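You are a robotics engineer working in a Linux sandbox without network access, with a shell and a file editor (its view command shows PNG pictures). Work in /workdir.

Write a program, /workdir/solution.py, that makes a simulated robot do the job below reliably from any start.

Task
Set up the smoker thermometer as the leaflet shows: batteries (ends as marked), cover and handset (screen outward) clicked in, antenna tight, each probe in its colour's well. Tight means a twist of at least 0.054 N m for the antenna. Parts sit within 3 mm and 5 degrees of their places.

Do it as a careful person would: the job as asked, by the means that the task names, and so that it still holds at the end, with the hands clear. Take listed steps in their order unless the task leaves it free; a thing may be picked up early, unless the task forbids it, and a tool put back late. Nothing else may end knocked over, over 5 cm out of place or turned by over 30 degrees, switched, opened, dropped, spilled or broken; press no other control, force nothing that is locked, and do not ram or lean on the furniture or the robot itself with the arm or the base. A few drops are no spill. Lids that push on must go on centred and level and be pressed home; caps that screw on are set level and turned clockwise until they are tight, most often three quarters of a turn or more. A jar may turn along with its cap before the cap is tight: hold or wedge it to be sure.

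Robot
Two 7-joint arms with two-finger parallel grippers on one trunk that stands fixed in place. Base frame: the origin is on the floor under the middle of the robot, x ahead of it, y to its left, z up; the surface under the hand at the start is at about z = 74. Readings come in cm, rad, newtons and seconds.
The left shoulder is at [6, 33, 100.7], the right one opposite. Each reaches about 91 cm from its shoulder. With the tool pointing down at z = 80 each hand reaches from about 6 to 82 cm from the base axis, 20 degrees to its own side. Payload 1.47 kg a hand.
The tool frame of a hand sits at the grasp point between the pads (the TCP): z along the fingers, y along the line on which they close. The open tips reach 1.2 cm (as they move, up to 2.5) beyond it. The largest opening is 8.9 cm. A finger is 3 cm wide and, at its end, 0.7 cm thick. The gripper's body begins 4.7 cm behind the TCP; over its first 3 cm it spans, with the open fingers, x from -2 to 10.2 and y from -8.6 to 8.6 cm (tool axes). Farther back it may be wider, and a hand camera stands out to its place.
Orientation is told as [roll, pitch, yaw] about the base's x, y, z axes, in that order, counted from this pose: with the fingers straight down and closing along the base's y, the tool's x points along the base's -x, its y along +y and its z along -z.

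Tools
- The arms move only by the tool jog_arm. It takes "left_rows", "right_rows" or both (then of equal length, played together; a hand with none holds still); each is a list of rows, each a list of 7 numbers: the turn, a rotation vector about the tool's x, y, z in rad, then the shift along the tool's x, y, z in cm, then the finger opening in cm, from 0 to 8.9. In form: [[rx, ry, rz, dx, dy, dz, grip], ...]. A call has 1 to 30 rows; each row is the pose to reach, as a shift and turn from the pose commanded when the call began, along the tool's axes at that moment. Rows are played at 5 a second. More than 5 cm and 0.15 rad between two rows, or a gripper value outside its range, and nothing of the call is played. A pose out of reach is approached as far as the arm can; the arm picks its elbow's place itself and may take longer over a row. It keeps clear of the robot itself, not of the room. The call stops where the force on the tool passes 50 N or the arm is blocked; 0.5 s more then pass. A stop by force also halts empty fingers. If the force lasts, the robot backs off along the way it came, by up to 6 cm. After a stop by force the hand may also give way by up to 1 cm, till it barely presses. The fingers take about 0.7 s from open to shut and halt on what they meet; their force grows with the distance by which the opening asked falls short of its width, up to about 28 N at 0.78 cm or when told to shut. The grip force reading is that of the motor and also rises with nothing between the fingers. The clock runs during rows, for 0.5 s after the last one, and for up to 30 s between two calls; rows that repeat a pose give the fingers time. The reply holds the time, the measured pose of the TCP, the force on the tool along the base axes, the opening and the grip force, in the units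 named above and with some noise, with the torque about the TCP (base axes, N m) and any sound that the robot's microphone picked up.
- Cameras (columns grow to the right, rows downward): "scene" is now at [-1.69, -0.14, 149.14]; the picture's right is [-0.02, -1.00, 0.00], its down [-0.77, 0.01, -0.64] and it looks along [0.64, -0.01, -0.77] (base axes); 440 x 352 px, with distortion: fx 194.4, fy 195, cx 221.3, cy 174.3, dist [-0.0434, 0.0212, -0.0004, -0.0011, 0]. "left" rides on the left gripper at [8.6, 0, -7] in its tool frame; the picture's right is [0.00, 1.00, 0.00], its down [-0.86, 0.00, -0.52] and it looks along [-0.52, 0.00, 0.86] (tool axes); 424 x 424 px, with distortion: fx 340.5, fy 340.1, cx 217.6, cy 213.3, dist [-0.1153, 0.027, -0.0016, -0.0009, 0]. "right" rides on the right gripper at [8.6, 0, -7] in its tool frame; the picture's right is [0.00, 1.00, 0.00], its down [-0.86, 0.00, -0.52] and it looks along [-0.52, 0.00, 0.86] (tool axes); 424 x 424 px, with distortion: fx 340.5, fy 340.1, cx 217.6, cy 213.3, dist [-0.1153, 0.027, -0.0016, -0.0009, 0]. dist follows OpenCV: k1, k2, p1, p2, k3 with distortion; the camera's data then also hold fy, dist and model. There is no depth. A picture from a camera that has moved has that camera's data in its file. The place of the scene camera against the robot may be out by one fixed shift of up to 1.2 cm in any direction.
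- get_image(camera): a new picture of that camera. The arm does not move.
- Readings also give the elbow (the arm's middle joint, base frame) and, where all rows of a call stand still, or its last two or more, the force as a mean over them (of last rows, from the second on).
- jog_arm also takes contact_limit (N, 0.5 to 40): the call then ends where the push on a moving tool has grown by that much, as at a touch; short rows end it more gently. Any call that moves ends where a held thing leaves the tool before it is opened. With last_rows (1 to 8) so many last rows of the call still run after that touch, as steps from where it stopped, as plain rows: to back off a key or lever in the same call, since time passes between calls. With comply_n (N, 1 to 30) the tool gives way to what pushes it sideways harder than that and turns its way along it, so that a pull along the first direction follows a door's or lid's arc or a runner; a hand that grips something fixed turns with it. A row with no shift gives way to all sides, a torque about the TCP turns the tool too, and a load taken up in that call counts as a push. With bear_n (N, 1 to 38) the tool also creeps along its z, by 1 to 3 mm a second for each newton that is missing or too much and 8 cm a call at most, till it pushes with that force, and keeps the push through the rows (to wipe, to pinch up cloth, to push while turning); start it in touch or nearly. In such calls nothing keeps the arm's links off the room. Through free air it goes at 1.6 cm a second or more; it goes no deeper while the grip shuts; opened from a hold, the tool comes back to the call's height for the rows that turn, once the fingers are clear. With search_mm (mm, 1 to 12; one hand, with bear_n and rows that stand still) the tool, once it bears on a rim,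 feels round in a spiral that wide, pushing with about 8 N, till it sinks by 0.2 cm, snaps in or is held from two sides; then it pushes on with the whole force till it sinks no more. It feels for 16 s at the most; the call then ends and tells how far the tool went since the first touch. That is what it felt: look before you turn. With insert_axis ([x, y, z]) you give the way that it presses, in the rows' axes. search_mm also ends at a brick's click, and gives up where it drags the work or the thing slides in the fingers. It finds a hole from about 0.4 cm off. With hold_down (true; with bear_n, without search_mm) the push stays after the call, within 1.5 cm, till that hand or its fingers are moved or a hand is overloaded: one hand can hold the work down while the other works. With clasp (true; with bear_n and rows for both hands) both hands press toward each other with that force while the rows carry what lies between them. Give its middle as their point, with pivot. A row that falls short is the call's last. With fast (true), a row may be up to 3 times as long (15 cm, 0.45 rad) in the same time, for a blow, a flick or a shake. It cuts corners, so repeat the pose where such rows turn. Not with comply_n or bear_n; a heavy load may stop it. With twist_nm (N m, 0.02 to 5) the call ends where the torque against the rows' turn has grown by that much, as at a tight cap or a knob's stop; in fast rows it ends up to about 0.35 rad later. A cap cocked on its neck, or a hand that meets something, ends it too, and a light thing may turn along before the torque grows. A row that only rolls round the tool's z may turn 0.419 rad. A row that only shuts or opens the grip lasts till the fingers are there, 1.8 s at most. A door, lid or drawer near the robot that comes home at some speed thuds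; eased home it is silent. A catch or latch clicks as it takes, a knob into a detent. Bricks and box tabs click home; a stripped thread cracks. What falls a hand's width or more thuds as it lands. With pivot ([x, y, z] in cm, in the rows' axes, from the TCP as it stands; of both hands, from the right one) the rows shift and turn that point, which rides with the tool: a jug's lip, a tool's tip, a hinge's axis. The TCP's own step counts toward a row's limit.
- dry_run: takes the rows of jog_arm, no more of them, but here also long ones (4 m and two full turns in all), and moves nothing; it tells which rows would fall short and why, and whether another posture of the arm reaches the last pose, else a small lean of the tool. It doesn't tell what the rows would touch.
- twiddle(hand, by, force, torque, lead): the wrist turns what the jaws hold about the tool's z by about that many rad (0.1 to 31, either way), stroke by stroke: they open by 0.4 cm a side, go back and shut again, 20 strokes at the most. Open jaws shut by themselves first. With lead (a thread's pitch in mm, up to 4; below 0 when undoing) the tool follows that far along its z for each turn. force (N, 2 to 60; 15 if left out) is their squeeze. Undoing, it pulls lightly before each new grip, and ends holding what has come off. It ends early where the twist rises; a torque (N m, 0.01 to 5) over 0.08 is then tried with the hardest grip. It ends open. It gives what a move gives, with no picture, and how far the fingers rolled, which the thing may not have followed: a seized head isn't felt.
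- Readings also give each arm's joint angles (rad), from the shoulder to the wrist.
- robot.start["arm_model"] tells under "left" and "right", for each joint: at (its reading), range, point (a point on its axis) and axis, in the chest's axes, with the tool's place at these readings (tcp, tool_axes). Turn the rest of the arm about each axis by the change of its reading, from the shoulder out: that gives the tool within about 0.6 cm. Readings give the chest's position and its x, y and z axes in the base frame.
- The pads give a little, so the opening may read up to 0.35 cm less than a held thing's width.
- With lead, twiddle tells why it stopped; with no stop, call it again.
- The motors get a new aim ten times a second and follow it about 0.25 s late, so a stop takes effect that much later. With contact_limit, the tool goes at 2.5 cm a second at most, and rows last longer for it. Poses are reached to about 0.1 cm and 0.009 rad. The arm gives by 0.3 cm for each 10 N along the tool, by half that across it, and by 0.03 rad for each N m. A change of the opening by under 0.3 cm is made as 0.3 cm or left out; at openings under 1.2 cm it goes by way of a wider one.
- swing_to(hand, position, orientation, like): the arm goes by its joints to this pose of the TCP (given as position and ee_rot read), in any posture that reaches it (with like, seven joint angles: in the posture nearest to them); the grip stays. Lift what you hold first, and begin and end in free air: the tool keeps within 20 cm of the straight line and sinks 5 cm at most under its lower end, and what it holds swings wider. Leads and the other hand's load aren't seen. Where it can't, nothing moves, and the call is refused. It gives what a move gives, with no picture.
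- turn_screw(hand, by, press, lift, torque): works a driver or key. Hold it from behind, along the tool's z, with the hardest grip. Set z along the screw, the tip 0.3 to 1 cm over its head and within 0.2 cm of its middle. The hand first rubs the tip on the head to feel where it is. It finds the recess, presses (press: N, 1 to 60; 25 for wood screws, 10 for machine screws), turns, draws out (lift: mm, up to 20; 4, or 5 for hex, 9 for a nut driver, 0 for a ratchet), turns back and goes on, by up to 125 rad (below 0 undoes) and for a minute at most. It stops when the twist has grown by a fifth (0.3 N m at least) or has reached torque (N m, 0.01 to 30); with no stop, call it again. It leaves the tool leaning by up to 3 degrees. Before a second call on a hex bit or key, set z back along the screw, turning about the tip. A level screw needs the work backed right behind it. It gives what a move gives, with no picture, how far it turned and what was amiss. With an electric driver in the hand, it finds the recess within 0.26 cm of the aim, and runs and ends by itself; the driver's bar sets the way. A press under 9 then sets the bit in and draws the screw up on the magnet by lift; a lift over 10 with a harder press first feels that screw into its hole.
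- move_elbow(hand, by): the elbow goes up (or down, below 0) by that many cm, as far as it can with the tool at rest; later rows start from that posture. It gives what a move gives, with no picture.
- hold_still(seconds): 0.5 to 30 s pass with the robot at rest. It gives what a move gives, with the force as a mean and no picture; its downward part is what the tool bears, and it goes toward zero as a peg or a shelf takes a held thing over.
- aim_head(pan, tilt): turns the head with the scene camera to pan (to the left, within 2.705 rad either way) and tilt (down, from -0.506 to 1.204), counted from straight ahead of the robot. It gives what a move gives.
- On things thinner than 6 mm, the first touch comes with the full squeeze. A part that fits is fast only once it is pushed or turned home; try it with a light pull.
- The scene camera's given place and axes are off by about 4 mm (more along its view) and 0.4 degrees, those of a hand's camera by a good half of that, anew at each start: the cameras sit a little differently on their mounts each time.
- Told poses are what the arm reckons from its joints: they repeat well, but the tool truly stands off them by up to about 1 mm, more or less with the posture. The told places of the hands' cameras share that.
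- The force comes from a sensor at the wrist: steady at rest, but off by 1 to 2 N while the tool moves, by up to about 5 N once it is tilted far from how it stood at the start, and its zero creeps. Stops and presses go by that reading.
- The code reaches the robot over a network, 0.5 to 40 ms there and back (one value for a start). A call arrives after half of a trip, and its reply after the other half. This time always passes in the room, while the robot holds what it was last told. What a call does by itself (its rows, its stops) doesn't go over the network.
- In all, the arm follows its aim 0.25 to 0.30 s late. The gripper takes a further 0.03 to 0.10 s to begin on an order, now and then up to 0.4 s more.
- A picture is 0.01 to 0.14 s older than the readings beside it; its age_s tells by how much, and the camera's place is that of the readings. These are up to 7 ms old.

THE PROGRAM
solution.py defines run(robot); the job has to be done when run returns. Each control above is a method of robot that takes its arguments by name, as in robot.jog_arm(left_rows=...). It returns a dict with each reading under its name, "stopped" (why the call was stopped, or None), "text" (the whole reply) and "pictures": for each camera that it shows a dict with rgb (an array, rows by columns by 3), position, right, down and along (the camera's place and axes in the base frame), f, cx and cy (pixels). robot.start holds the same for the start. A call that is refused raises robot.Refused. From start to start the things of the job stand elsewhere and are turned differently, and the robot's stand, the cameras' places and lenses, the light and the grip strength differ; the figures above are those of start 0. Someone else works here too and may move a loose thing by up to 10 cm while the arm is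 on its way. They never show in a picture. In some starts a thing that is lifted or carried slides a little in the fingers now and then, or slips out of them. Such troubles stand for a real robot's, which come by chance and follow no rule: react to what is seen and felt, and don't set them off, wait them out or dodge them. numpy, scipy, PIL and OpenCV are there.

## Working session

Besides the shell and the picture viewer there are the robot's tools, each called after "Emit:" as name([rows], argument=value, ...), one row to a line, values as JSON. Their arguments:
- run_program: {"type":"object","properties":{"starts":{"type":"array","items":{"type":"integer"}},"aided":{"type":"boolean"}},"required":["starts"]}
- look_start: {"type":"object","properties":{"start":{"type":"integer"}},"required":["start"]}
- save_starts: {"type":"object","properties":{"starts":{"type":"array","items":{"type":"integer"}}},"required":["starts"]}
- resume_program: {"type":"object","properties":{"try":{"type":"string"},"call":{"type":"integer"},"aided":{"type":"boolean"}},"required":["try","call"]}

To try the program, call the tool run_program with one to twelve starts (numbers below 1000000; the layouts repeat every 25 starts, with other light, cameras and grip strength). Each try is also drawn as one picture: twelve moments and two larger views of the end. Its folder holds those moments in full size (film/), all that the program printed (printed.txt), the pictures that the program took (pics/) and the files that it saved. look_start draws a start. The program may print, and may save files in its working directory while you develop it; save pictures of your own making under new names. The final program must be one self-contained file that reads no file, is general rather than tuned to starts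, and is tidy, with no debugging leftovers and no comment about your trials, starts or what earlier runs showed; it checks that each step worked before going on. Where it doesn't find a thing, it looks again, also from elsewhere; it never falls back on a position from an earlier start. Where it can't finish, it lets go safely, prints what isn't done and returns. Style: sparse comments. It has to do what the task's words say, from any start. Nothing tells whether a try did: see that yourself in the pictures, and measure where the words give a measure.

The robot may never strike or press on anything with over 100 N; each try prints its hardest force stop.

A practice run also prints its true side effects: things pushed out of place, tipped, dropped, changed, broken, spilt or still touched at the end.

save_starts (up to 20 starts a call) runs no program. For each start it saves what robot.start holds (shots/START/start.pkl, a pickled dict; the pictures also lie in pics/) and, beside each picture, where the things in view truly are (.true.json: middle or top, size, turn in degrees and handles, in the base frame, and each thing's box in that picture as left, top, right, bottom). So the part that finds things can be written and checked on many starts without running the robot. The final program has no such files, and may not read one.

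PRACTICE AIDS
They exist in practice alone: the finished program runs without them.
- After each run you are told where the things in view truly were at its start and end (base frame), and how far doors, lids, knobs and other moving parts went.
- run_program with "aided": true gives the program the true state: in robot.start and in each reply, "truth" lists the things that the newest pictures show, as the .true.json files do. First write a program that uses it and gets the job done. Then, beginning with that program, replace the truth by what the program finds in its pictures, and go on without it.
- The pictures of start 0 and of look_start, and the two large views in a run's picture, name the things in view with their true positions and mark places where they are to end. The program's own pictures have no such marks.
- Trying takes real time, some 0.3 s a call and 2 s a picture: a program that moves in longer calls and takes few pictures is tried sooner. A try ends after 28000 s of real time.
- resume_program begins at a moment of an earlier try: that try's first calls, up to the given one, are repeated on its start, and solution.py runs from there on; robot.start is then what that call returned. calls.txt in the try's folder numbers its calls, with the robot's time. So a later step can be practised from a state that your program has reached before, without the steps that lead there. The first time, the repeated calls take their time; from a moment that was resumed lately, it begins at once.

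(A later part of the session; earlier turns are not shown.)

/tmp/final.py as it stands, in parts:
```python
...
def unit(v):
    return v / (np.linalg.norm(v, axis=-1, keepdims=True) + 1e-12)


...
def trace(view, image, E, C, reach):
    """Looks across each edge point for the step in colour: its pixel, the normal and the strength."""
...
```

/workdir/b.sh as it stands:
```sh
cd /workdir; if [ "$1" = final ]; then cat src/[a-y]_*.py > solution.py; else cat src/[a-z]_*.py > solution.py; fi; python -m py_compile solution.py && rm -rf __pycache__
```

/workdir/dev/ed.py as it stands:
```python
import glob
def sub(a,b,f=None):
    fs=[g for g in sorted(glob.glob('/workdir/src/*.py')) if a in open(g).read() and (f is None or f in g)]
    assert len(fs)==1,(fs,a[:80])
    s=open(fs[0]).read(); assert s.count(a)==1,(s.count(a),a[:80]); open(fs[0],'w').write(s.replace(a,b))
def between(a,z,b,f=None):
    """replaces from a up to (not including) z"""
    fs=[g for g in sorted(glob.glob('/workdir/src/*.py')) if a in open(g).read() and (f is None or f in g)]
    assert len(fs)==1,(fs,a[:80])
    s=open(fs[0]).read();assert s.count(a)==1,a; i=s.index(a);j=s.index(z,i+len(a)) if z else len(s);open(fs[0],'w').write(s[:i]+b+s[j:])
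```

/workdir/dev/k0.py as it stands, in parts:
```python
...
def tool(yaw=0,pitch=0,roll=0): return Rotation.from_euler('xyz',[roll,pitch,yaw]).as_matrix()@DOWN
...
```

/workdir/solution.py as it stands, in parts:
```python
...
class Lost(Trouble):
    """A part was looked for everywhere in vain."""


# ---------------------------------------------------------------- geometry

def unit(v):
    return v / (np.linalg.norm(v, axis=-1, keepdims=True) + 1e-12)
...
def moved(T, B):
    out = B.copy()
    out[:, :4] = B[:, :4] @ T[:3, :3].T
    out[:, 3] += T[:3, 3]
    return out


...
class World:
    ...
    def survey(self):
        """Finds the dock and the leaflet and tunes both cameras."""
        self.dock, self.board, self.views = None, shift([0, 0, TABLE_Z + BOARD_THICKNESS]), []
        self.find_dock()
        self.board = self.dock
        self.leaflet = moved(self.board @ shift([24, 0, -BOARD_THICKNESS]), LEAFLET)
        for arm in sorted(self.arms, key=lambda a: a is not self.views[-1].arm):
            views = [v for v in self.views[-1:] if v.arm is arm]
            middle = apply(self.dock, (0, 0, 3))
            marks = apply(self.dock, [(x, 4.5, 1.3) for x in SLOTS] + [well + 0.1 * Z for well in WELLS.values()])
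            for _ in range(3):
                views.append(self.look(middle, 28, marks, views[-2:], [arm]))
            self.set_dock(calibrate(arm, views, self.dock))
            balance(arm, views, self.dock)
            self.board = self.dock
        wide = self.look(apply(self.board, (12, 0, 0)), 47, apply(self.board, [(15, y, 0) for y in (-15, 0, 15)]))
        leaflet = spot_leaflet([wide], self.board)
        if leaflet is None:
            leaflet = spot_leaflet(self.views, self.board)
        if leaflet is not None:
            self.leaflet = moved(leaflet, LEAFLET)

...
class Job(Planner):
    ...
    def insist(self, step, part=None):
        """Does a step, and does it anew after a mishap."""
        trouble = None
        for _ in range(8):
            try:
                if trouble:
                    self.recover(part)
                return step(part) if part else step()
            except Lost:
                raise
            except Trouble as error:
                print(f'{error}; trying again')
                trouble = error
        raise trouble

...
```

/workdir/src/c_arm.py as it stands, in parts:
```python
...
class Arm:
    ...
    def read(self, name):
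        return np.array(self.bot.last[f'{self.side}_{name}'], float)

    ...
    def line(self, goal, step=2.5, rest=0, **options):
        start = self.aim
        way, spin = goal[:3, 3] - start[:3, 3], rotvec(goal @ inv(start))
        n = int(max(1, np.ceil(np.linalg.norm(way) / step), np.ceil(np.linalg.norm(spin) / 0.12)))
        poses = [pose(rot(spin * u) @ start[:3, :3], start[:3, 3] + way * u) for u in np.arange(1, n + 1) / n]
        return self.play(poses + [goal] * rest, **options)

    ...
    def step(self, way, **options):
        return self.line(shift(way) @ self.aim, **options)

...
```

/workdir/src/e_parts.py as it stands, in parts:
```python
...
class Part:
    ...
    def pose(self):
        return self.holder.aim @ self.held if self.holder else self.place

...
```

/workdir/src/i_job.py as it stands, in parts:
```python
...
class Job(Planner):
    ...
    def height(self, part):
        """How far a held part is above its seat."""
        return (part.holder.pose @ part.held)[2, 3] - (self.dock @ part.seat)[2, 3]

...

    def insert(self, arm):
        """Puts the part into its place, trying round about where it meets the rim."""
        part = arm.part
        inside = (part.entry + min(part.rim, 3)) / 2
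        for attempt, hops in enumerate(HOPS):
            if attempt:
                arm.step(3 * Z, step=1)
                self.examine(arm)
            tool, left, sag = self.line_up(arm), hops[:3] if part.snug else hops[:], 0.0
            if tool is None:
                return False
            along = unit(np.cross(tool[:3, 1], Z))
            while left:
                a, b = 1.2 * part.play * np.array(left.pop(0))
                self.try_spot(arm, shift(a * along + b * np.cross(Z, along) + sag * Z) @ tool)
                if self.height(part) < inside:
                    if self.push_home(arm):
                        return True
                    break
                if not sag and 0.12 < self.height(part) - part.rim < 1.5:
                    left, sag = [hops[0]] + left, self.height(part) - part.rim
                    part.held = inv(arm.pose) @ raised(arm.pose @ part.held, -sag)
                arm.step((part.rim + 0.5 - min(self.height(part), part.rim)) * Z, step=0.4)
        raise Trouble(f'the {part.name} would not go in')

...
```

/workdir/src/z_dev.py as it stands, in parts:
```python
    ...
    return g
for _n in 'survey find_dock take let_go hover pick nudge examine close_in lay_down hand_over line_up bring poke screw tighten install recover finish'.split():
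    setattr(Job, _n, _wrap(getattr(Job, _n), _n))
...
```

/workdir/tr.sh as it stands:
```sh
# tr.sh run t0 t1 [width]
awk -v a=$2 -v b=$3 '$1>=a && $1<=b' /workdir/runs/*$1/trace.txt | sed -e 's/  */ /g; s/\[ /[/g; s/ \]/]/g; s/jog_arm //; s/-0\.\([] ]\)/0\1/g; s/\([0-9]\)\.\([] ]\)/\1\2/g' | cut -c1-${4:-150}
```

View /workdir/runs/050_start319/film.png

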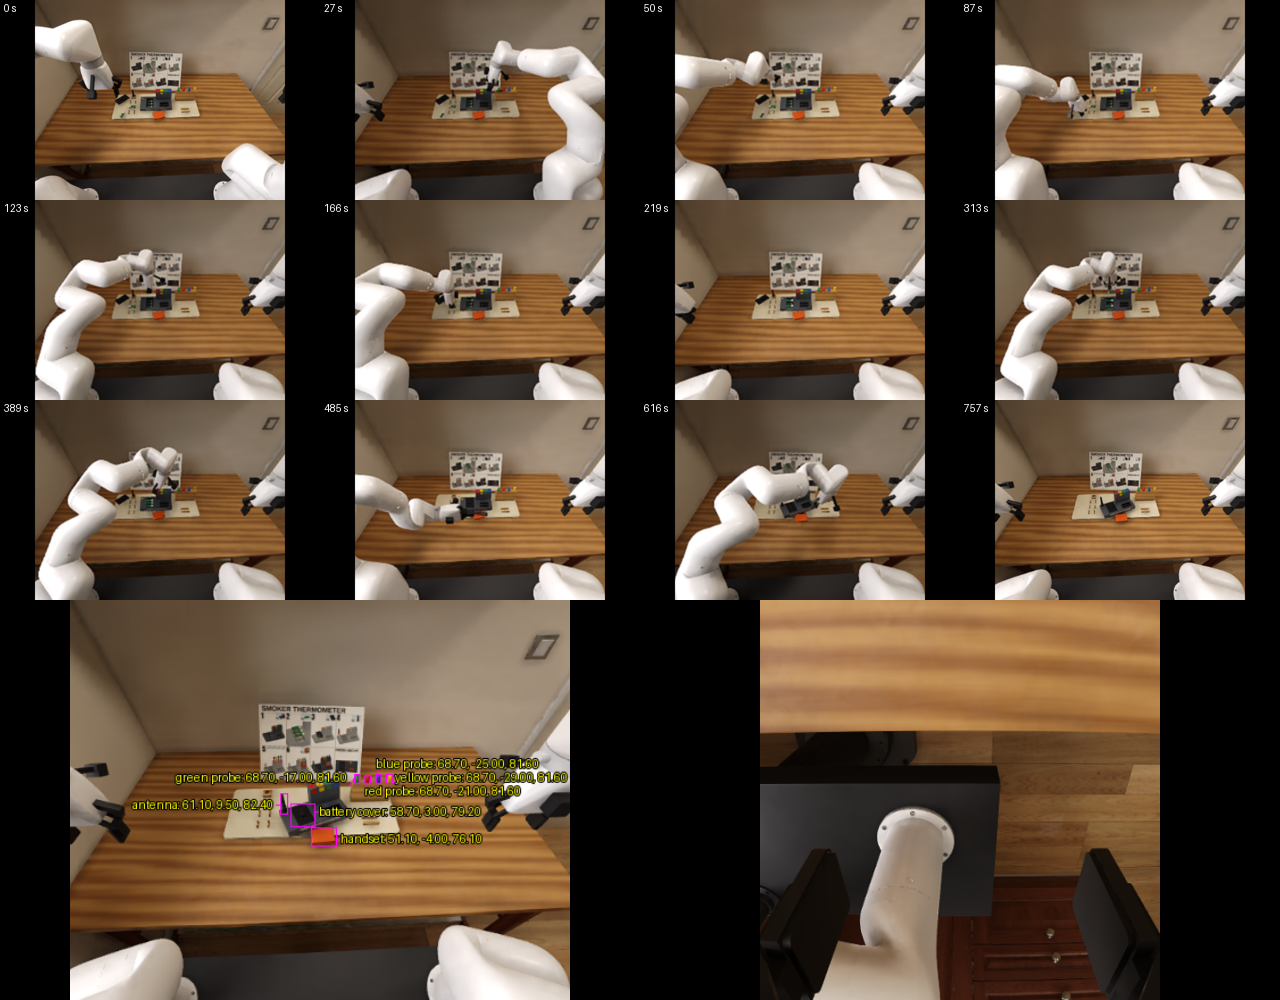

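```bash
cd /workdir; sh tr.sh 050_start319 455 592 175
```

```text
 455.1 . l 4 p[72.72 17.07 85.58] w3.43 F[0 0.3 -0.2] 
 456.9 . l 6 3.5 p[72.68 17.11 83.29] w3.43 F[0.1 0.3 -0.3] 
 458.6 . l 6 3 p[72.71 17.12 82.09] w3.43 F[0.3 0.1 0] 
 458.6 <close_in True 
 458.6 >take left antenna grasp T([72.71 17.1 82.09] x[-0.87 -0.5 0] z[0 0 -1])
 459.8 . l 1 p[72.71 17.12 82.09] w1.32 F[0 0.2 -0.1] 
 461.5 . l 6 14 p[72.72 17.12 85.02] w1.32 F[-0.2 0.1 -1] 
 461.5 >insert left
 461.5 >line_up left
 463.3 . swing_to l p[68.77 10.29 87.64] w1.32 F[0 0 -0.3] 
 463.3 INJECT drop antenna u 0.90
 465.4 . l 3 p[68.69 10.05 87.63] w2.27 F[0.3 0.2 -0.5] 
 466.4 . l 1 p[68.69 10.05 87.63] w1.19 F[0.3 -0.1 -0.6] 
 467.4 . hold_still r p[29.97 -40.93 108.72] w8.88 F[-0.4 -0.1 0.1] 
 468.2 . swing_to l p[68.22 9.29 87.98] w1.19 F[1.2 0.4 -0.6] 
 468.2 picture 49 left
 468.2 <refit_dock None T([63.93 -0.56 75.2] x[1 0.03 0] z[0 0.01 1])
 468.2 <line_up T([67.61 9.43 85.33] x[-0.85 -0.53 0] z[0 -0.01 -1]) 
 469.0 . l 1 p[67.65 9.44 87.94] w1.19 F[1.1 0.2 -0.6] 
 470.1 . l 5 3.5 p[67.68 9.46 87.67] w1.19 F[0.7 0.2 0.5] stopped in row 3 (left hand): the force on the tool changed by as much as was asked; the commanded pose now lies on t
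 471.2 . l 4 3.5 p[67.68 9.45 87.67] w1.19 F[0.9 0.2 0.1] stopped in row 3 (left hand): the force on the tool changed by as much as was asked; the commanded pose now lies on t
 471.2 <try_spot None 2.84
 472.1 . l 2 p[67.62 9.42 88.11] w1.19 F[0 0.2 -0.5] 
 472.9 . l 1 p[67.85 9.5 88.14] w1.19 F[0.1 0.3 -0.4] 
 474.0 . l 5 3.5 p[67.83 9.5 87.65] w1.19 F[0.2 0.3 -0.2] stopped in row 3 (left hand): the force on the tool changed by as much as was asked; the commanded pose now lies on t
 475.1 . l 4 3.5 p[67.85 9.5 87.65] w1.19 F[0.1 0.2 0] stopped in row 3 (left hand): the force on the tool changed by as much as was asked; the commanded pose now lies on the 
 475.1 <try_spot None 2.82
 476.0 . l 2 p[67.8 9.51 88.13] w1.19 F[0.1 0.2 -0.9] 
 476.8 . l 1 p[67.43 9.32 88.21] w1.19 F[0.9 0.8 -0.1] 
 478.1 . l 5 3.5 p[67.41 9.26 87.64] w1.19 F[0.8 0 0.2] stopped in row 4 (left hand): the force on the tool changed by as much as was asked; the commanded pose now lies on the
 479.1 . l 4 3.5 p[67.43 9.25 87.64] w1.19 F[0.4 0.3 0.2] stopped in row 3 (left hand): the force on the tool changed by as much as was asked; the commanded pose now lies on t
 479.1 <try_spot None 2.81
 480.0 . l 2 p[67.33 9.28 88.11] w1.19 F[0.1 0.3 -0.8] 
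 481.2 . l 3 p[67.35 9.29 91.13] w1.19 F[0 0.4 -0.8] 
 481.2 >examine left
 484.8 . swing_to l p[42 3.01 94.04] w1.19 F[1 -0.4 -0.8] 
 484.8 picture 50 left
 486.9 . swing_to r p[37.54 -2.32 106.22] w8.88 F[-0.8 0.1 0.3] 
 486.9 picture 51 right
 489.5 . swing_to r p[42.33 -5.01 106.21] w8.88 F[-0.5 0.1 0] 
 489.5 picture 52 right
 489.5 <slid_pose T([40.64 -5.57 94.04] x[-0.98 0.19 0] z[0.19 0.98 0]) 
 489.5 >line_up left
 493.8 . swing_to r p[29.99 -40.93 108.72] w8.88 F[-0.4 0.1 0.1] 
 497.0 . swing_to l p[67.27 9.45 94.66] w1.19 F[0.2 0.1 -1] 
 497.9 . swing_to l p[67.37 9.42 89.68] w1.19 F[0.3 0.1 -0.2] 
 497.9 picture 53 left
 497.9 <refit_dock None T([63.7 -0.48 75.2] x[1 0.04 0] z[0 0.01 1])
 497.9 <line_up T([67.05 9.56 87.1] x[0.98 0.04 0.19] z[0.19 0 -0.98]) 
 498.7 . l 1 p[67.04 9.57 89.67] w1.19 F[0.3 0.1 -0.8] 
 500.4 . l 5 3.5 p[67.05 9.5 88.19] w1.19 F[0.5 -0.7 -4.7] stopped in row 5 (left hand): the force on the tool changed by as much as was asked; the commanded pose now lies on 
 501.2 . l 1 3.5 p[67.05 9.54 88.18] w1.19 F[-0.2 -1.1 -4.7] 
 502.9 . l 2 p[67.02 9.56 88.01] w1.19 F[0.9 0.5 0.2] 
 504.0 . l 7 2.5 p[67.03 9.55 88.01] w1.19 F[0.2 0.8 0.2] stopped in row 3 (left hand): the force on the tool changed by as much as was asked; the commanded pose now lies on t
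 505.1 . l 8 2.5 p[67.04 9.54 88.01] w1.19 F[0.9 0.5 0] stopped in row 3 (left hand): the force on the tool changed by as much as was asked; the commanded pose now lies on the
 505.1 <try_spot None 1.41
 506.9 . l 2 p[67.04 9.55 88.6] w1.19 F[0.4 0.2 -0.5] 
 507.6 . l 1 p[67.04 9.55 88.59] w1.19 F[0.3 0.3 -0.5] 
 508.4 . l 1 3.5 p[67.04 9.55 88.59] w1.19 F[0.3 0.3 -0.5] 
 509.3 . l 2 p[67.04 9.55 88.59] w1.19 F[0.2 0.3 -0.5] 
 510.9 . l 7 2.5 p[67.06 9.61 88] w1.19 F[0.1 0.4 -0.1] stopped in row 5 (left hand): the force on the tool changed by as much as was asked; the commanded pose now lies on the
 512.0 . l 5 2.5 p[67.06 9.61 88] w1.19 F[0.2 0.3 -0.1] stopped in row 3 (left hand): the force on the tool changed by as much as was asked; the commanded pose now lies on the
 512.0 >feel_round left
 529.1 . l 2 p[67.23 10.23 88.04] w1.19 F[-3.2 -3.7 4] 
 529.1 <try_spot None 0.93
 530.1 . l 2 p[67.27 10.48 87.98] w1.19 F[0.3 -2.6 -3.6] 
 531.0 . l 2 p[66.75 10.19 88.11] w1.19 F[0.8 2.9 -3.3] 
 531.8 . l 1 3.5 p[66.77 10.17 88.13] w1.19 F[0.6 2.8 -2.9] 
 532.8 . l 2 p[66.51 9.43 88.41] w1.19 F[0.6 2.1 -3.5] 
 534.0 . l 7 2.5 p[66.55 9.49 88.15] w1.19 F[0.8 2.8 -2.8] stopped in row 4 (left hand): the force on the tool changed by as much as was asked; the commanded pose now lies on 
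 535.4 . l 3 2.5 p[66.65 9.5 88.01] w1.19 F[1.1 3.3 -2.1] stopped in row 3 (left hand): the force on the tool changed by as much as was asked; the commanded pose now lies on t
 536.5 . l 3 2.5 p[66.64 9.49 88.01] w1.19 F[1.3 3.2 -1.8] stopped in row 3 (left hand): the force on the tool changed by as much as was asked; the commanded pose now lies on 
 536.5 >feel_round left
 552.5 . l 2 p[66.17 10.44 87.97] w1.19 F[-2.6 -2.9 4.5] 
 552.5 <try_spot None 0.86
 553.5 . l 2 p[66.14 10.55 87.99] w1.19 F[0.5 -3.3 -2.8] 
 554.6 . l 3 p[67.64 10.17 88.2] w1.19 F[0.8 2.5 -2.6] 
 555.4 . l 1 3.5 p[67.63 10.16 88.21] w1.19 F[0.8 2.6 -2.6] 
 556.3 . l 2 p[67.51 9.46 88.49] w1.19 F[0.9 2.1 -3.8] 
 557.5 . l 7 2.5 p[67.59 9.49 88.33] w1.19 F[0.6 2 -3.3] stopped in row 4 (left hand): the force on the tool changed by as much as was asked; the commanded pose now lies on th
 559.0 . l 5 2.5 p[67.55 9.57 88.09] w1.19 F[0.4 2.5 -2.9] stopped in row 5 (left hand): the force on the tool changed by as much as was asked; the commanded pose now lies on 
 560.2 . l 3 2.5 p[67.63 9.57 88.04] w1.19 F[0.5 2.8 -2.6] stopped in row 3 (left hand): the force on the tool changed by as much as was asked; the commanded pose now lies on 
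 560.2 >feel_round left
 577.4 . l 2 p[67.53 9.98 88.03] w1.16 F[-0.7 -0.7 1.5] 
 577.4 <try_spot None 0.92
 578.3 . l 2 p[67.46 9.92 88.15] w1.16 F[-0.5 -1 -4.8] 
 579.5 . l 3 p[67.46 10 91.32] w1.16 F[0 -0.7 -4.7] 
 579.5 >examine left
 580.5 . swing_to l p[67.57 10.07 96.6] w1.11 F[0.1 1.1 -4.3] 
 582.2 . swing_to l p[60.26 7.99 91.7] w0.00 F[0.4 0.1 -1.4] stopped (left hand): the held thing left the tool; the commanded pose is now the measured one 
 583.2 . hold_still r p[30.01 -40.94 108.74] w8.88 F[-0.4 0.1 -0.3] 
 583.2 !examine Slipped('the antenna slipped')
 583.2 !insert Slipped('the antenna slipped')
 583.2 !bring Slipped('the antenna slipped')
 583.2 !install Slipped('the antenna slipped')
 583.2 >recover antenna
 584.1 . l 1 p[60.41 8.03 91.85] w3.00 F[0.5 0.1 -0.5] 
 585.3 . swing_to l p[58.67 4.41 98.71] w3.00 F[0.1 0.7 -1.6] 
 586.5 . l 1 p[58.68 4.41 98.74] w8.88 F[0.6 0.4 -1.1] 
 586.5 picture 54 left
 586.5 !refit_dock DockMoved('the dock is not where it was')
 586.5 >find_dock 
 587.7 . swing_to l p[57.99 2.88 112.71] w8.88 F[0.6 0.6 -1] 
 587.7 picture 55 left
 587.7 <refit_dock None T([61.26 -0.87 75.2] x[0.94 0.35 0] z[0 0 1])
 587.7 >install antenna
 587.7 >find antenna
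 587.7 >inspect antenna [61.56 9.71 81.9] [T([61.56 9.71 78] x[0.94 0.35 0] z[0 0 1])]
 591.0 . swing_to l p[61.57 13.48 99.21] w8.88 F[0.3 0.3 -0.1] 
 591.0 picture 56 left
 591.0 <inspect False None
 591.0 >inspect_dock antenna
```

```bash
cd /workdir; python - <<'E'
import glob,re,numpy as np
out=[]
for f in sorted(glob.glob('runs/04*/trace.txt')+glob.glob('runs/05*/trace.txt')):
    L=open(f).read().splitlines();idle=None;last=None;name=None
    for i,l in enumerate(L):
        m=re.search(r'F\[([^\]]*)\]',l)
        if m and '. ' in l: last=float(m.group(1).split()[2])
        if '>install' in l: name=l.split('>install')[1]
        if '<line_up' in l: idle=last
        if '<try_spot' in l and i+1<len(L) and '. jog_arm' in L[i+1] and 'stopped' not in L[i+1]:
            m=re.search(r'F\[([^\]]*)\]',L[i+1]);out.append((float(m.group(1).split()[2])-idle,f[5:17],name,l.strip()[:6]))
out.sort();print(len(out));[print('%.1f'%o[0],*o[1:]) for o in out[:14]]
E
```

```text
101
-4.6 050_start319  antenna 577.4 
-3.4 050_start319  antenna 529.1 
-2.6 050_start319  antenna 552.5 
-1.5 046_start258  antenna 700.3 
-1.4 046_start258  antenna 692.2 
-1.4 046_start258  antenna 696.2 
-0.8 043_start243  battery 248.8 
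-0.8 047_start250  antenna 427.4 
-0.6 047_start264  cover 450.7 
-0.5 047_start264  cover 566.4 
-0.4 042_start233  blue probe 569.1 
-0.4 043_start248  blue probe 570.9 
-0.4 046_start251  antenna 549.4 
-0.4 046_start251  antenna 553.4 
```

```bash
cd /workdir && PYTHONPATH=dev python - <<'E'
from ed import *
sub('''    def insert(self, arm):''','''    def draw_out(self, arm, idle):
        """Lifts the part over the rim again; tells False, and goes back, if it has caught hold."""
        part, low = arm.part, pose(arm.aim[:3, :3], arm.pose[:3, 3])
        arm.step((part.rim + 0.5 - min(self.height(part), part.rim)) * Z, step=0.4, rest=2)
        free = arm.read('force')[2] > idle - 2.2
        if not free:
            arm.line(low, step=0.3)
        return free

    def insert(self, arm):''')
sub('''            along = unit(np.cross(tool[:3, 1], Z))
''','''            along, idle = unit(np.cross(tool[:3, 1], Z)), arm.read('force')[2]
''')
sub('''                arm.step((part.rim + 0.5 - min(self.height(part), part.rim)) * Z, step=0.4)
        raise''','''                if not self.draw_out(arm, idle):
                    return True
        raise''')
E
sed -i "s/^for _n in 'survey find_dock take/for _n in 'draw_out survey find_dock take/" src/z_dev.py; sh b.sh; sh tr.sh 050_start315 0 9999 150 | grep -n -B12 -A3 '!pick' | head -50
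```

```text
167- 181.4 >confirm battery view25
168- 181.4 <confirm None T([49.38 15.97 75.9] x[0 0 -1] z[-0.72 -0.69 0])
169- 181.4 <plan_pick Choice(7.1 left T([48.8 15.41 77.98] x[0.72 0.69 0] z[0 0 -1]) open 2.0) 
170- 183.1 . l 1 p[48.81 15.43 84.05] w2.00 F[-0.1 0.6 0.1] 
171- 183.1 >close_in left T([48.8 15.41 77.98] x[0.72 0.69 0] z[0 0 -1])
172- 184.5 . l 4 p[48.8 15.44 81.48] w2.00 F[0.1 0.1 0.2] 
173- 186.3 . l 6 3.5 p[48.83 15.38 79.2] w2.00 F[-0.1 0.2 0.2] 
174- 187.4 . l 7 3 p[48.84 15.39 79.12] w1.96 F[-0.7 0.4 1] stopped in row 3 (left hand): the force on the tool changed by as much as was asked; the comma
175- 188.5 . l 6 3 p[48.84 15.39 79.13] w2.00 F[-0.4 0.5 0.9] stopped in row 3 (left hand): the force on the tool changed by as much as was asked; the com
176- 189.5 . l 2 p[48.75 15.39 79.24] w2.00 F[0 0.5 0.3] 
177- 189.5 <close_in False 
178- 190.8 . l 4 p[48.72 15.42 83.67] w2.00 F[-0.2 0.3 0.4] 
179: 190.8 !pick Trouble('the fingers met something on the way to the battery')
180- 190.8 !bring Trouble('the fingers met something on the way to the battery')
181- 190.8 !install Trouble('the fingers met something on the way to the battery')
182- 190.8 >recover battery
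```

```bash
cd /workdir && PYTHONPATH=dev python - <<'E'
from ed import *
sub('''    """A part was looked for everywhere in vain."""

''','''    """A part was looked for everywhere in vain."""


MISHAPS = Trouble, ValueError, cv2.error

''')
sub('''            except Trouble as error:
                print(f'{error}; trying again')''','''            except MISHAPS as error:
                print(f'{error}; trying again')''')
sub('''    except Trouble as error:
        left = [''','''    except MISHAPS as error:
        left = [''')
sub('''        self.board = self.dock
        self.leaflet = moved(''','''        self.board = self.dock
        # Till the leaflet is made out, the arms keep off all the room right behind the board.
        self.leaflet = moved(''')
E
sed -i "s/^FAULTS = .*/FAULTS = ''/" src/z_dev.py; sh b.sh final; awk 'length>120{print FNR}' solution.py; python -m pyflakes solution.py 2>&1 | head; grep -n "open(\|pickle\|truth\|FAULT\|INJECT" solution.py; wc -l solution.py; sed -n 1,45p solution.py
```

```text
python3.13: No module named pyflakes
2313 solution.py
"""Sets up the smoker thermometer: batteries, cover, antenna, probes, handset.

Lengths are in cm. Poses are 4x4 matrices. The dock's and the board's frames have their origin on
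the board's top under the dock's middle, x toward the well tower and y toward the battery bay.
"""
from collections import namedtuple
from functools import lru_cache
from itertools import product

import cv2
import numpy as np
from scipy.spatial.transform import Rotation

X, Y, Z = np.eye(3)
DOWN = np.diag([-1.0, 1.0, -1.0])
DEG = np.pi / 180
TABLE_Z = 74.0


class Trouble(Exception):
    """A step did not work."""


class Slipped(Trouble):
    """A held part left the fingers."""


class Refusal(Trouble):
    """The robot refused a call and did not move."""


class DockMoved(Trouble):
    """The dock has to be looked for anew."""


class Lost(Trouble):
    """A part was looked for everywhere in vain."""


MISHAPS = Trouble, ValueError, cv2.error


# ---------------------------------------------------------------- geometry

def unit(v):
```

```bash
cd /workdir && python - <<'E'
import ast,re,collections
src=open('solution.py').read();t=ast.parse(src)
names=set()
for n in ast.walk(t):
    if isinstance(n,(ast.FunctionDef,ast.ClassDef)): names.add(n.name)
    if isinstance(n,ast.Name) and isinstance(n.ctx,ast.Store): names.add(n.id)
    if isinstance(n,ast.Attribute) and isinstance(n.ctx,ast.Store): names.add(n.attr)
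words=collections.Counter(re.findall(r'\w+',src))
print('used once:',[n for n in names if words[n]<2])
for f in ast.walk(t):
    if isinstance(f,ast.FunctionDef):
        st={n.id for n in ast.walk(f) if isinstance(n,ast.Name) and isinstance(n.ctx,ast.Store)}|{a.arg for a in f.args.args}
        ld={n.id for n in ast.walk(f) if isinstance(n,ast.Name) and isinstance(n.ctx,ast.Load)}
        u=st-ld-{'_','self'}
        if u: print(f.name,u)
E
```

```text
used once: ['run']
facing {'T'}
```

Emit:
run_program(starts=[400,401,402,403,404,405,406,407,408,409,410,411])

```text
start 400: the program ran to its end; ended at 639 s after 369 calls; force stops 0; side effects: none; picture: runs/051_start400/film.png
truly, at the start (base frame, cm): battery middle [40.4, 23.8, 74.7], turned -90.0 degrees; battery middle [46.3, 14.4, 75.6], turned -172.0 degrees; battery middle [68.5, 24.1, 75.9], turned 41.0 degrees; battery cover middle [56.9, 28.0, 76.3], turned 148.0 degrees; antenna middle [67.7, 17.0, 79.1], turned -90.0 degrees; handset middle [55.6, -34.1, 75.7], turned 15.0 degrees; thermometer dock middle [59.2, -0.5, 80.4], turned -90.0 degrees
truly, at the end (base frame, cm): red probe middle [63.6, -1.9, 82.9], turned -90.0 degrees; yellow probe middle [63.6, -4.7, 82.9], turned -14.0 degrees; green probe middle [63.5, -7.6, 82.9], turned -89.0 degrees; blue probe middle [63.5, -10.6, 82.9], turned -90.0 degrees; battery cover middle [59.2, 4.0, 78.4], turned -90.0 degrees; antenna middle [63.2, 9.3, 81.9], turned -90.0 degrees; handset middle [56.2, -6.3, 81.9], turned -89.0 degrees

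start 401: the program ran to its end; ended at 721 s after 417 calls; force stops 0; side effects: none; picture: runs/051_start401/film.png
truly, at the start (base frame, cm): red probe middle [63.7, -26.0, 81.6], turned -90.0 degrees; yellow probe middle [63.7, -34.0, 81.6], turned -90.0 degrees; green probe middle [63.7, -22.0, 81.6], turned -90.0 degrees; blue probe middle [63.7, -30.0, 81.6], turned -90.0 degrees; battery middle [40.6, 5.4, 74.7], turned -72.0 degrees; battery middle [77.9, 27.7, 74.7], turned -42.0 degrees; battery middle [75.1, -5.4, 74.7], turned -92.0 degrees; battery cover middle [51.9, 22.4, 76.3], turned -23.0 degrees; antenna middle [67.7, 12.0, 79.1], turned -90.0 degrees; handset middle [57.0, -34.5, 76.1], turned 95.0 degrees; thermometer dock middle [59.2, -5.5, 80.4], turned -90.0 degrees; cream prep board middle [59.2, -5.5, 79.2], turned -90.0 degrees
truly, at the end (base frame, cm): red probe middle [63.2, -6.7, 82.9], turned -89.0 degrees; yellow probe middle [63.3, -9.6, 82.9], turned -119.0 degrees; green probe middle [63.4, -12.5, 82.9], turned -89.0 degrees; blue probe middle [63.4, -15.5, 82.9], turned -88.0 degrees; battery cover middle [58.9, -0.9, 78.4], turned 91.0 degrees; antenna middle [62.8, 4.5, 81.9], turned -89.0 degrees; handset middle [56.1, -11.3, 81.9], turned -89.0 degrees

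start 402: the program ran to its end; ended at 756 s after 421 calls; force stops 0; side effects: none; picture: runs/051_start402/film.png
truly, at the start (base frame, cm): red probe middle [68.7, -31.0, 81.6], turned -90.0 degrees; yellow probe middle [68.7, -39.0, 81.6], turned -90.0 degrees; green probe middle [68.7, -27.0, 81.6], turned -90.0 degrees; blue probe middle [68.7, -35.0, 81.6], turned -90.0 degrees; battery middle [51.1, 4.6, 75.5], turned -3.0 degrees; battery middle [55.5, 15.0, 75.9], turned -105.0 degrees; battery middle [75.4, 14.1, 75.9], turned 82.0 degrees; battery cover middle [66.2, 16.0, 76.3], turned -90.0 degrees; antenna middle [72.7, 7.0, 79.1], turned -90.0 degrees; handset middle [62.5, -36.5, 76.1], turned -71.0 degrees
truly, at the end (base frame, cm): red probe middle [68.3, -11.5, 82.9], turned -89.0 degrees; yellow probe middle [68.3, -14.3, 82.9], turned -60.0 degrees; green probe middle [68.4, -17.2, 82.9], turned -90.0 degrees; blue probe middle [68.4, -20.1, 82.9], turned -89.0 degrees; battery cover middle [64.0, -5.6, 78.4], turned -90.0 degrees; antenna middle [67.9, -0.3, 81.9], turned -103.0 degrees; handset middle [61.0, -15.9, 81.9], turned -89.0 degrees
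the handset slipped; trying again

start 403: the program ran to its end; ended at 664 s after 392 calls; force stops 0; side effects: none; picture: runs/051_start403/film.png
truly, at the start (base frame, cm): red probe middle [68.7, -16.0, 81.6], turned -90.0 degrees; yellow probe middle [68.7, -24.0, 81.6], turned -90.0 degrees; green probe middle [68.7, -12.0, 81.6], turned -90.0 degrees; blue probe middle [68.7, -20.0, 81.6], turned -90.0 degrees; battery middle [59.0, 28.4, 75.9], turned -143.0 degrees; battery middle [52.8, 29.6, 75.9], turned 28.0 degrees; battery middle [74.9, 13.0, 75.9], turned -158.0 degrees; battery cover middle [71.2, 30.1, 76.3], turned -166.0 degrees; antenna middle [72.7, 22.0, 79.1], turned -90.0 degrees; handset middle [54.2, -25.1, 76.1], turned -116.0 degrees
truly, at the end (base frame, cm): red probe middle [68.4, 3.3, 82.9], turned -79.0 degrees; yellow probe middle [68.4, 0.4, 82.9], turned -19.0 degrees; green probe middle [68.5, -2.6, 82.9], turned -80.0 degrees; blue probe middle [68.5, -5.4, 82.9], turned -89.0 degrees; battery cover middle [64.0, 9.1, 78.4], turned -89.0 degrees; antenna middle [67.9, 14.5, 81.9], turned -90.0 degrees; handset middle [61.1, -1.2, 81.9], turned -89.0 degrees
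the fingers missed the battery; trying again

start 404: the program ran to its end; ended at 891 s after 489 calls; force stops 0; side effects: none; picture: runs/051_start404/film.png
truly, at the start (base frame, cm): red probe middle [63.7, -11.0, 81.6], turned -90.0 degrees; yellow probe middle [63.7, -19.0, 81.6], turned -90.0 degrees; green probe middle [63.7, -7.0, 81.6], turned -90.0 degrees; blue probe middle [63.7, -15.0, 81.6], turned -90.0 degrees; battery middle [44.0, 29.4, 74.7], turned 65.0 degrees; battery middle [52.7, 31.8, 75.9], turned 74.0 degrees; battery middle [70.1, 23.4, 75.9], turned 179.0 degrees; battery cover middle [66.7, 34.7, 76.3], turned -115.0 degrees; antenna middle [67.7, 27.0, 79.1], turned -90.0 degrees; handset middle [48.8, 0.3, 76.1], turned -83.0 degrees; thermometer dock middle [59.2, 9.5, 80.4], turned -90.0 degrees; cream prep board middle [59.2, 9.5, 79.2], turned -90.0 degrees
truly, at the end (base frame, cm): red probe middle [63.2, 8.0, 82.9], turned -89.0 degrees; yellow probe middle [63.2, 5.1, 82.9], turned -9.0 degrees; green probe middle [63.2, 2.3, 82.9], turned -87.0 degrees; blue probe middle [63.3, -0.6, 82.9], turned -79.0 degrees; battery cover middle [58.8, 13.9, 78.4], turned -89.0 degrees; antenna middle [62.8, 19.2, 81.9], turned -89.0 degrees; handset middle [55.9, 3.5, 81.9], turned -90.0 degrees
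the battery slipped; trying again
the handset slipped; trying again
the handset slipped; trying again

start 405: the program ran to its end; ended at 678 s after 375 calls; force stops 0; side effects: none; picture: runs/051_start405/film.png
truly, at the start (base frame, cm): red probe middle [68.7, -26.0, 81.6], turned -90.0 degrees; yellow probe middle [68.7, -34.0, 81.6], turned -90.0 degrees; green probe middle [68.7, -22.0, 81.6], turned -90.0 degrees; blue probe middle [68.7, -30.0, 81.6], turned -90.0 degrees; battery middle [62.2, 11.2, 76.3], turned 92.0 degrees; battery middle [52.7, 15.5, 75.9], turned 93.0 degrees; battery middle [74.3, 6.6, 75.9], turned 35.0 degrees; battery cover middle [75.0, 25.3, 75.7], turned -173.0 degrees; antenna middle [72.7, 12.0, 79.1], turned -90.0 degrees; handset middle [63.1, -27.1, 76.1], turned 6.0 degrees
truly, at the end (base frame, cm): red probe middle [68.4, -6.8, 82.9], turned -90.0 degrees; yellow probe middle [68.4, -9.7, 82.9], turned 1.0 degrees; green probe middle [68.4, -12.6, 82.9], turned -90.0 degrees; blue probe middle [68.4, -15.5, 82.9], turned -90.0 degrees; battery cover middle [64.0, -1.0, 78.4], turned -89.0 degrees; antenna middle [67.9, 4.3, 81.9], turned -90.0 degrees; handset middle [61.1, -11.3, 81.9], turned -89.0 degrees

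start 406: the program ran to its end; ended at 651 s after 369 calls; force stops 0; side effects: none; picture: runs/051_start406/film.png
truly, at the start (base frame, cm): red probe middle [68.7, -21.0, 81.6], turned -90.0 degrees; yellow probe middle [68.7, -29.0, 81.6], turned -90.0 degrees; green probe middle [68.7, -17.0, 81.6], turned -90.0 degrees; blue probe middle [68.7, -25.0, 81.6], turned -90.0 degrees; battery middle [59.3, 22.1, 75.9], turned 69.0 degrees; battery middle [57.0, 29.9, 75.9], turned 130.0 degrees; battery middle [74.3, 1.6, 75.9], turned 177.0 degrees; battery cover middle [75.1, 31.2, 75.7], turned -77.0 degrees; antenna middle [72.7, 17.0, 79.1], turned -90.0 degrees; handset middle [60.4, -15.2, 76.1], turned -85.0 degrees; thermometer dock middle [64.2, -0.5, 80.4], turned -90.0 degrees; cream prep board middle [64.2, -0.5, 79.2], turned -90.0 degrees
truly, at the end (base frame, cm): red probe middle [68.2, -1.7, 82.9], turned -68.0 degrees; yellow probe middle [68.2, -4.6, 82.9], turned -18.0 degrees; green probe middle [68.3, -7.5, 82.9], turned -88.0 degrees; blue probe middle [68.5, -10.5, 82.9], turned -69.0 degrees; battery cover middle [63.6, 4.0, 78.4], turned -88.0 degrees; antenna middle [67.5, 9.5, 81.9], turned -88.0 degrees; handset middle [61.0, -6.4, 81.9], turned -88.0 degrees

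start 407: the program ran to its end; ended at 645 s after 364 calls; force stops 0; side effects: none; picture: runs/051_start407/film.png
truly, at the start (base frame, cm): red probe middle [68.7, -21.0, 81.6], turned -90.0 degrees; yellow probe middle [68.7, -29.0, 81.6], turned -90.0 degrees; green probe middle [68.7, -17.0, 81.6], turned -90.0 degrees; blue probe middle [68.7, -25.0, 81.6], turned -90.0 degrees; battery middle [52.4, 23.5, 75.9], turned -17.0 degrees; battery middle [62.1, 17.0, 76.3], turned 90.0 degrees; battery middle [65.2, 18.2, 75.9], turned 102.0 degrees; battery cover middle [65.0, 29.2, 75.8], turned -6.0 degrees; antenna middle [72.7, 17.0, 79.1], turned -90.0 degrees; handset middle [55.9, -27.7, 76.1], turned -107.0 degrees; thermometer dock middle [64.2, -0.5, 80.4], turned -90.0 degrees; cream prep board middle [64.2, -0.5, 79.2], turned -90.0 degrees
truly, at the end (base frame, cm): red probe middle [68.5, -1.8, 82.9], turned -70.0 degrees; yellow probe middle [68.5, -4.6, 82.9], turned -9.0 degrees; green probe middle [68.5, -7.5, 82.9], turned -99.0 degrees; blue probe middle [68.5, -10.4, 82.9], turned -69.0 degrees; battery cover middle [64.0, 4.1, 78.4], turned 91.0 degrees; antenna middle [68.0, 9.4, 81.9], turned -89.0 degrees; handset middle [61.2, -6.3, 81.9], turned -89.0 degrees

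start 408: the program ran to its end; ended at 697 s after 373 calls; force stops 0; side effects: none; picture: runs/051_start408/film.png
truly, at the start (base frame, cm): red probe middle [63.7, -26.0, 81.6], turned -90.0 degrees; yellow probe middle [63.7, -34.0, 81.6], turned -90.0 degrees; green probe middle [63.7, -22.0, 81.6], turned -90.0 degrees; blue probe middle [63.7, -30.0, 81.6], turned -90.0 degrees; battery middle [70.6, 21.5, 75.9], turned 154.0 degrees; battery middle [57.1, 12.0, 76.3], turned 90.0 degrees; battery middle [62.1, 12.0, 76.3], turned -90.0 degrees; battery cover middle [58.2, 22.4, 76.3], turned 83.0 degrees; antenna middle [67.7, 12.0, 79.1], turned -90.0 degrees; handset middle [46.0, -32.2, 75.8], turned 102.0 degrees
truly, at the end (base frame, cm): red probe middle [63.1, -6.7, 82.9], turned -90.0 degrees; yellow probe middle [63.1, -9.6, 82.9], turned 180.0 degrees; green probe middle [63.1, -12.5, 82.9], turned -90.0 degrees; blue probe middle [63.1, -15.4, 82.9], turned -90.0 degrees; battery cover middle [58.9, -0.8, 78.4], turned -91.0 degrees; antenna middle [63.0, 4.4, 81.9], turned -91.0 degrees; handset middle [55.8, -11.1, 81.9], turned -91.0 degrees
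the battery is not where it was; trying again

start 409: the program ran to its end; ended at 674 s after 370 calls; force stops 0; side effects: none; picture: runs/051_start409/film.png
truly, at the start (base frame, cm): red probe middle [63.7, -21.0, 81.6], turned -90.0 degrees; yellow probe middle [63.7, -29.0, 81.6], turned -90.0 degrees; green probe middle [63.7, -17.0, 81.6], turned -90.0 degrees; blue probe middle [63.7, -25.0, 81.6], turned -90.0 degrees; battery middle [50.1, 24.0, 75.9], turned 97.0 degrees; battery middle [57.1, 17.0, 76.3], turned 90.0 degrees; battery middle [69.8, -3.1, 75.9], turned -87.0 degrees; battery cover middle [58.2, 28.9, 75.8], turned -178.0 degrees; antenna middle [67.7, 17.0, 79.1], turned -90.0 degrees; handset middle [46.4, -13.2, 75.9], turned 91.0 degrees; thermometer dock middle [59.2, -0.5, 80.4], turned -90.0 degrees; cream prep board middle [59.2, -0.5, 79.2], turned -90.0 degrees
truly, at the end (base frame, cm): red probe middle [63.5, -1.8, 82.9], turned -89.0 degrees; yellow probe middle [63.5, -4.6, 82.9], turned 0.0 degrees; green probe middle [63.5, -7.6, 82.9], turned -90.0 degrees; blue probe middle [63.5, -10.5, 82.9], turned -90.0 degrees; battery cover middle [59.1, 4.1, 78.4], turned 90.0 degrees; antenna middle [63.1, 9.4, 81.9], turned -90.0 degrees; handset middle [56.2, -6.2, 81.9], turned -90.0 degrees

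start 410: the program ran to its end; ended at 686 s after 399 calls; force stops 0; side effects: none; picture: runs/051_start410/film.png
truly, at the start (base frame, cm): red probe middle [63.7, -26.0, 81.6], turned -90.0 degrees; yellow probe middle [63.7, -34.0, 81.6], turned -90.0 degrees; green probe middle [63.7, -22.0, 81.6], turned -90.0 degrees; blue probe middle [63.7, -30.0, 81.6], turned -90.0 degrees; battery middle [62.0, 21.5, 75.9], turned 107.0 degrees; battery middle [68.6, 24.1, 75.9], turned 164.0 degrees; battery middle [68.2, 18.8, 75.9], turned -14.0 degrees; battery cover middle [49.0, 21.0, 75.8], turned -94.0 degrees; antenna middle [67.7, 12.0, 79.1], turned -90.0 degrees; handset middle [48.8, -21.5, 76.1], turned 143.0 degrees; thermometer dock middle [59.2, -5.5, 80.4], turned -90.0 degrees; cream prep board middle [59.2, -5.5, 79.2], turned -90.0 degrees
truly, at the end (base frame, cm): red probe middle [63.4, -6.9, 82.9], turned -90.0 degrees; yellow probe middle [63.4, -9.7, 82.9], turned 180.0 degrees; green probe middle [63.4, -12.8, 82.9], turned -90.0 degrees; blue probe middle [63.3, -15.6, 82.9], turned -89.0 degrees; battery cover middle [59.1, -1.0, 78.4], turned 90.0 degrees; antenna middle [63.1, 4.3, 81.9], turned -91.0 degrees; handset middle [56.0, -11.3, 81.9], turned -90.0 degrees

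start 411: the program ran to its end; ended at 669 s after 384 calls; force stops 0; side effects: none; picture: runs/051_start411/film.png
truly, at the start (base frame, cm): yellow probe middle [63.7, -24.0, 81.6], turned -90.0 degrees; blue probe middle [63.7, -20.0, 81.6], turned -90.0 degrees; battery middle [48.3, 28.5, 75.9], turned -54.0 degrees; battery middle [57.1, 22.0, 76.3], turned 90.0 degrees; battery middle [69.3, 13.6, 75.9], turned 93.0 degrees; battery cover middle [68.6, 33.7, 75.8], turned -166.0 degrees; antenna middle [67.7, 22.0, 79.1], turned -90.0 degrees; handset middle [48.8, -0.8, 76.1], turned -4.0 degrees; thermometer dock middle [59.2, 4.5, 80.4], turned -90.0 degrees
truly, at the end (base frame, cm): red probe middle [63.6, 3.1, 82.9], turned -90.0 degrees; yellow probe middle [63.5, 0.2, 82.9], turned -1.0 degrees; green probe middle [63.5, -2.6, 82.9], turned -90.0 degrees; blue probe middle [63.5, -5.6, 82.9], turned -91.0 degrees; battery cover middle [59.2, 9.0, 78.4], turned -90.0 degrees; antenna middle [63.2, 14.3, 81.9], turned -91.0 degrees; handset middle [56.2, -1.2, 81.9], turned -91.0 degrees
the battery is not where it was; trying again
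```

```bash
cd /workdir && ls runs/051_start400 runs/051_start400/pics | head -30; cat dev/bay.py; sed -n 1,12p runs/051_start400/calls.txt; cat runs/051_start400/pics/$(ls runs/051_start400/pics | grep json | sed -n 30p) | head -40
```

```text
runs/051_start400:
calls.txt
film
film.png
pics
printed.txt
solution.py

runs/051_start400/pics:
000_left.json
000_left.png
000_right.json
000_right.png
000_scene.json
000_scene.png
004_left.json
004_left.png
006_left.json
006_left.png
008_left.json
008_left.png
011_left.json
011_left.png
015_right.json
015_right.png
017_right.json
017_right.png
020_right.json
020_right.png
022_right.json
"""empty bay next to filled bay, both rectified to the dock's frame: bay.py run-prefix"""
from lib import *
import re
ims=[]
def rect(v,dock,z):
    xs,ys=np.meshgrid(np.linspace(5.2,-5.2,208),np.linspace(8,1,140),indexing='ij')
    P=apply(dock,np.stack([xs,ys,0*xs+z],-1))
    return (255*(np.clip(sample(v.rgb,v.project(P)),0,255)/255)**.7).astype('u1')
for f in sorted(glob.glob(f'/workdir/runs/{sys.argv[1]}_*/log.pkl')):
    run=f.split('/')[-2];V,J=replay(run,8)
    tr=open(f.replace('log.pkl','trace.txt')).read()
    if '>install cover' not in tr: continue
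    last=int(re.findall(r'picture (\d+)',tr[:tr.index('>install cover')])[-1])
    def best(vs):
        def sc(v):
            d=v.data['dock'] if v.data['dock'] is not None else J.dock
            P=apply(d,oblong(-3.5,3.5,2.5,6.5,2.9));s=unit(P.mean(0)-v.pose[:3,3])
            return v.sees(P,moved(d,DOCK_TOP)).mean()*2-s[2]-np.linalg.norm(P.mean(0)-v.pose[:3,3])/100
        return max(vs,key=sc)
    a,b=best(V[1:7]),best(V[last-1:last+1])
    m=np.hstack([rect(a,J.dock,1.2),rect(b,b.data['dock'],2.3),np.zeros((208,12,3),'u1')]).copy()
    cv2.putText(m,run[9:],(3,12),0,.45,(0,255,255),1);ims.append(np.vstack([m,np.zeros((8,292,3),'u1')]))
save(ims,4)
1 3.8 s swing_to
2 5.9 s swing_to
3 6.0 s get_image
4 7.8 s swing_to
5 7.8 s get_image
6 9.9 s swing_to
7 9.9 s get_image
8 11.6 s swing_to
9 11.7 s get_image
10 14.4 s swing_to
11 17.4 s swing_to
12 17.4 s get_image
{"position": [61.94, 18.53, 90.83], "right": [-0.657, 0.7538, 0.0006], "down": [0.6422, 0.5594, 0.524], "along": [0.3947, 0.3447, -0.8518], "f": 340.5, "cx": 217.6, "cy": 213.3, "fy": 340.1, "dist": [-0.1153, 0.027, -0.0016, -0.0009, 0], "model": "radial", "age_s": 0.046}
```

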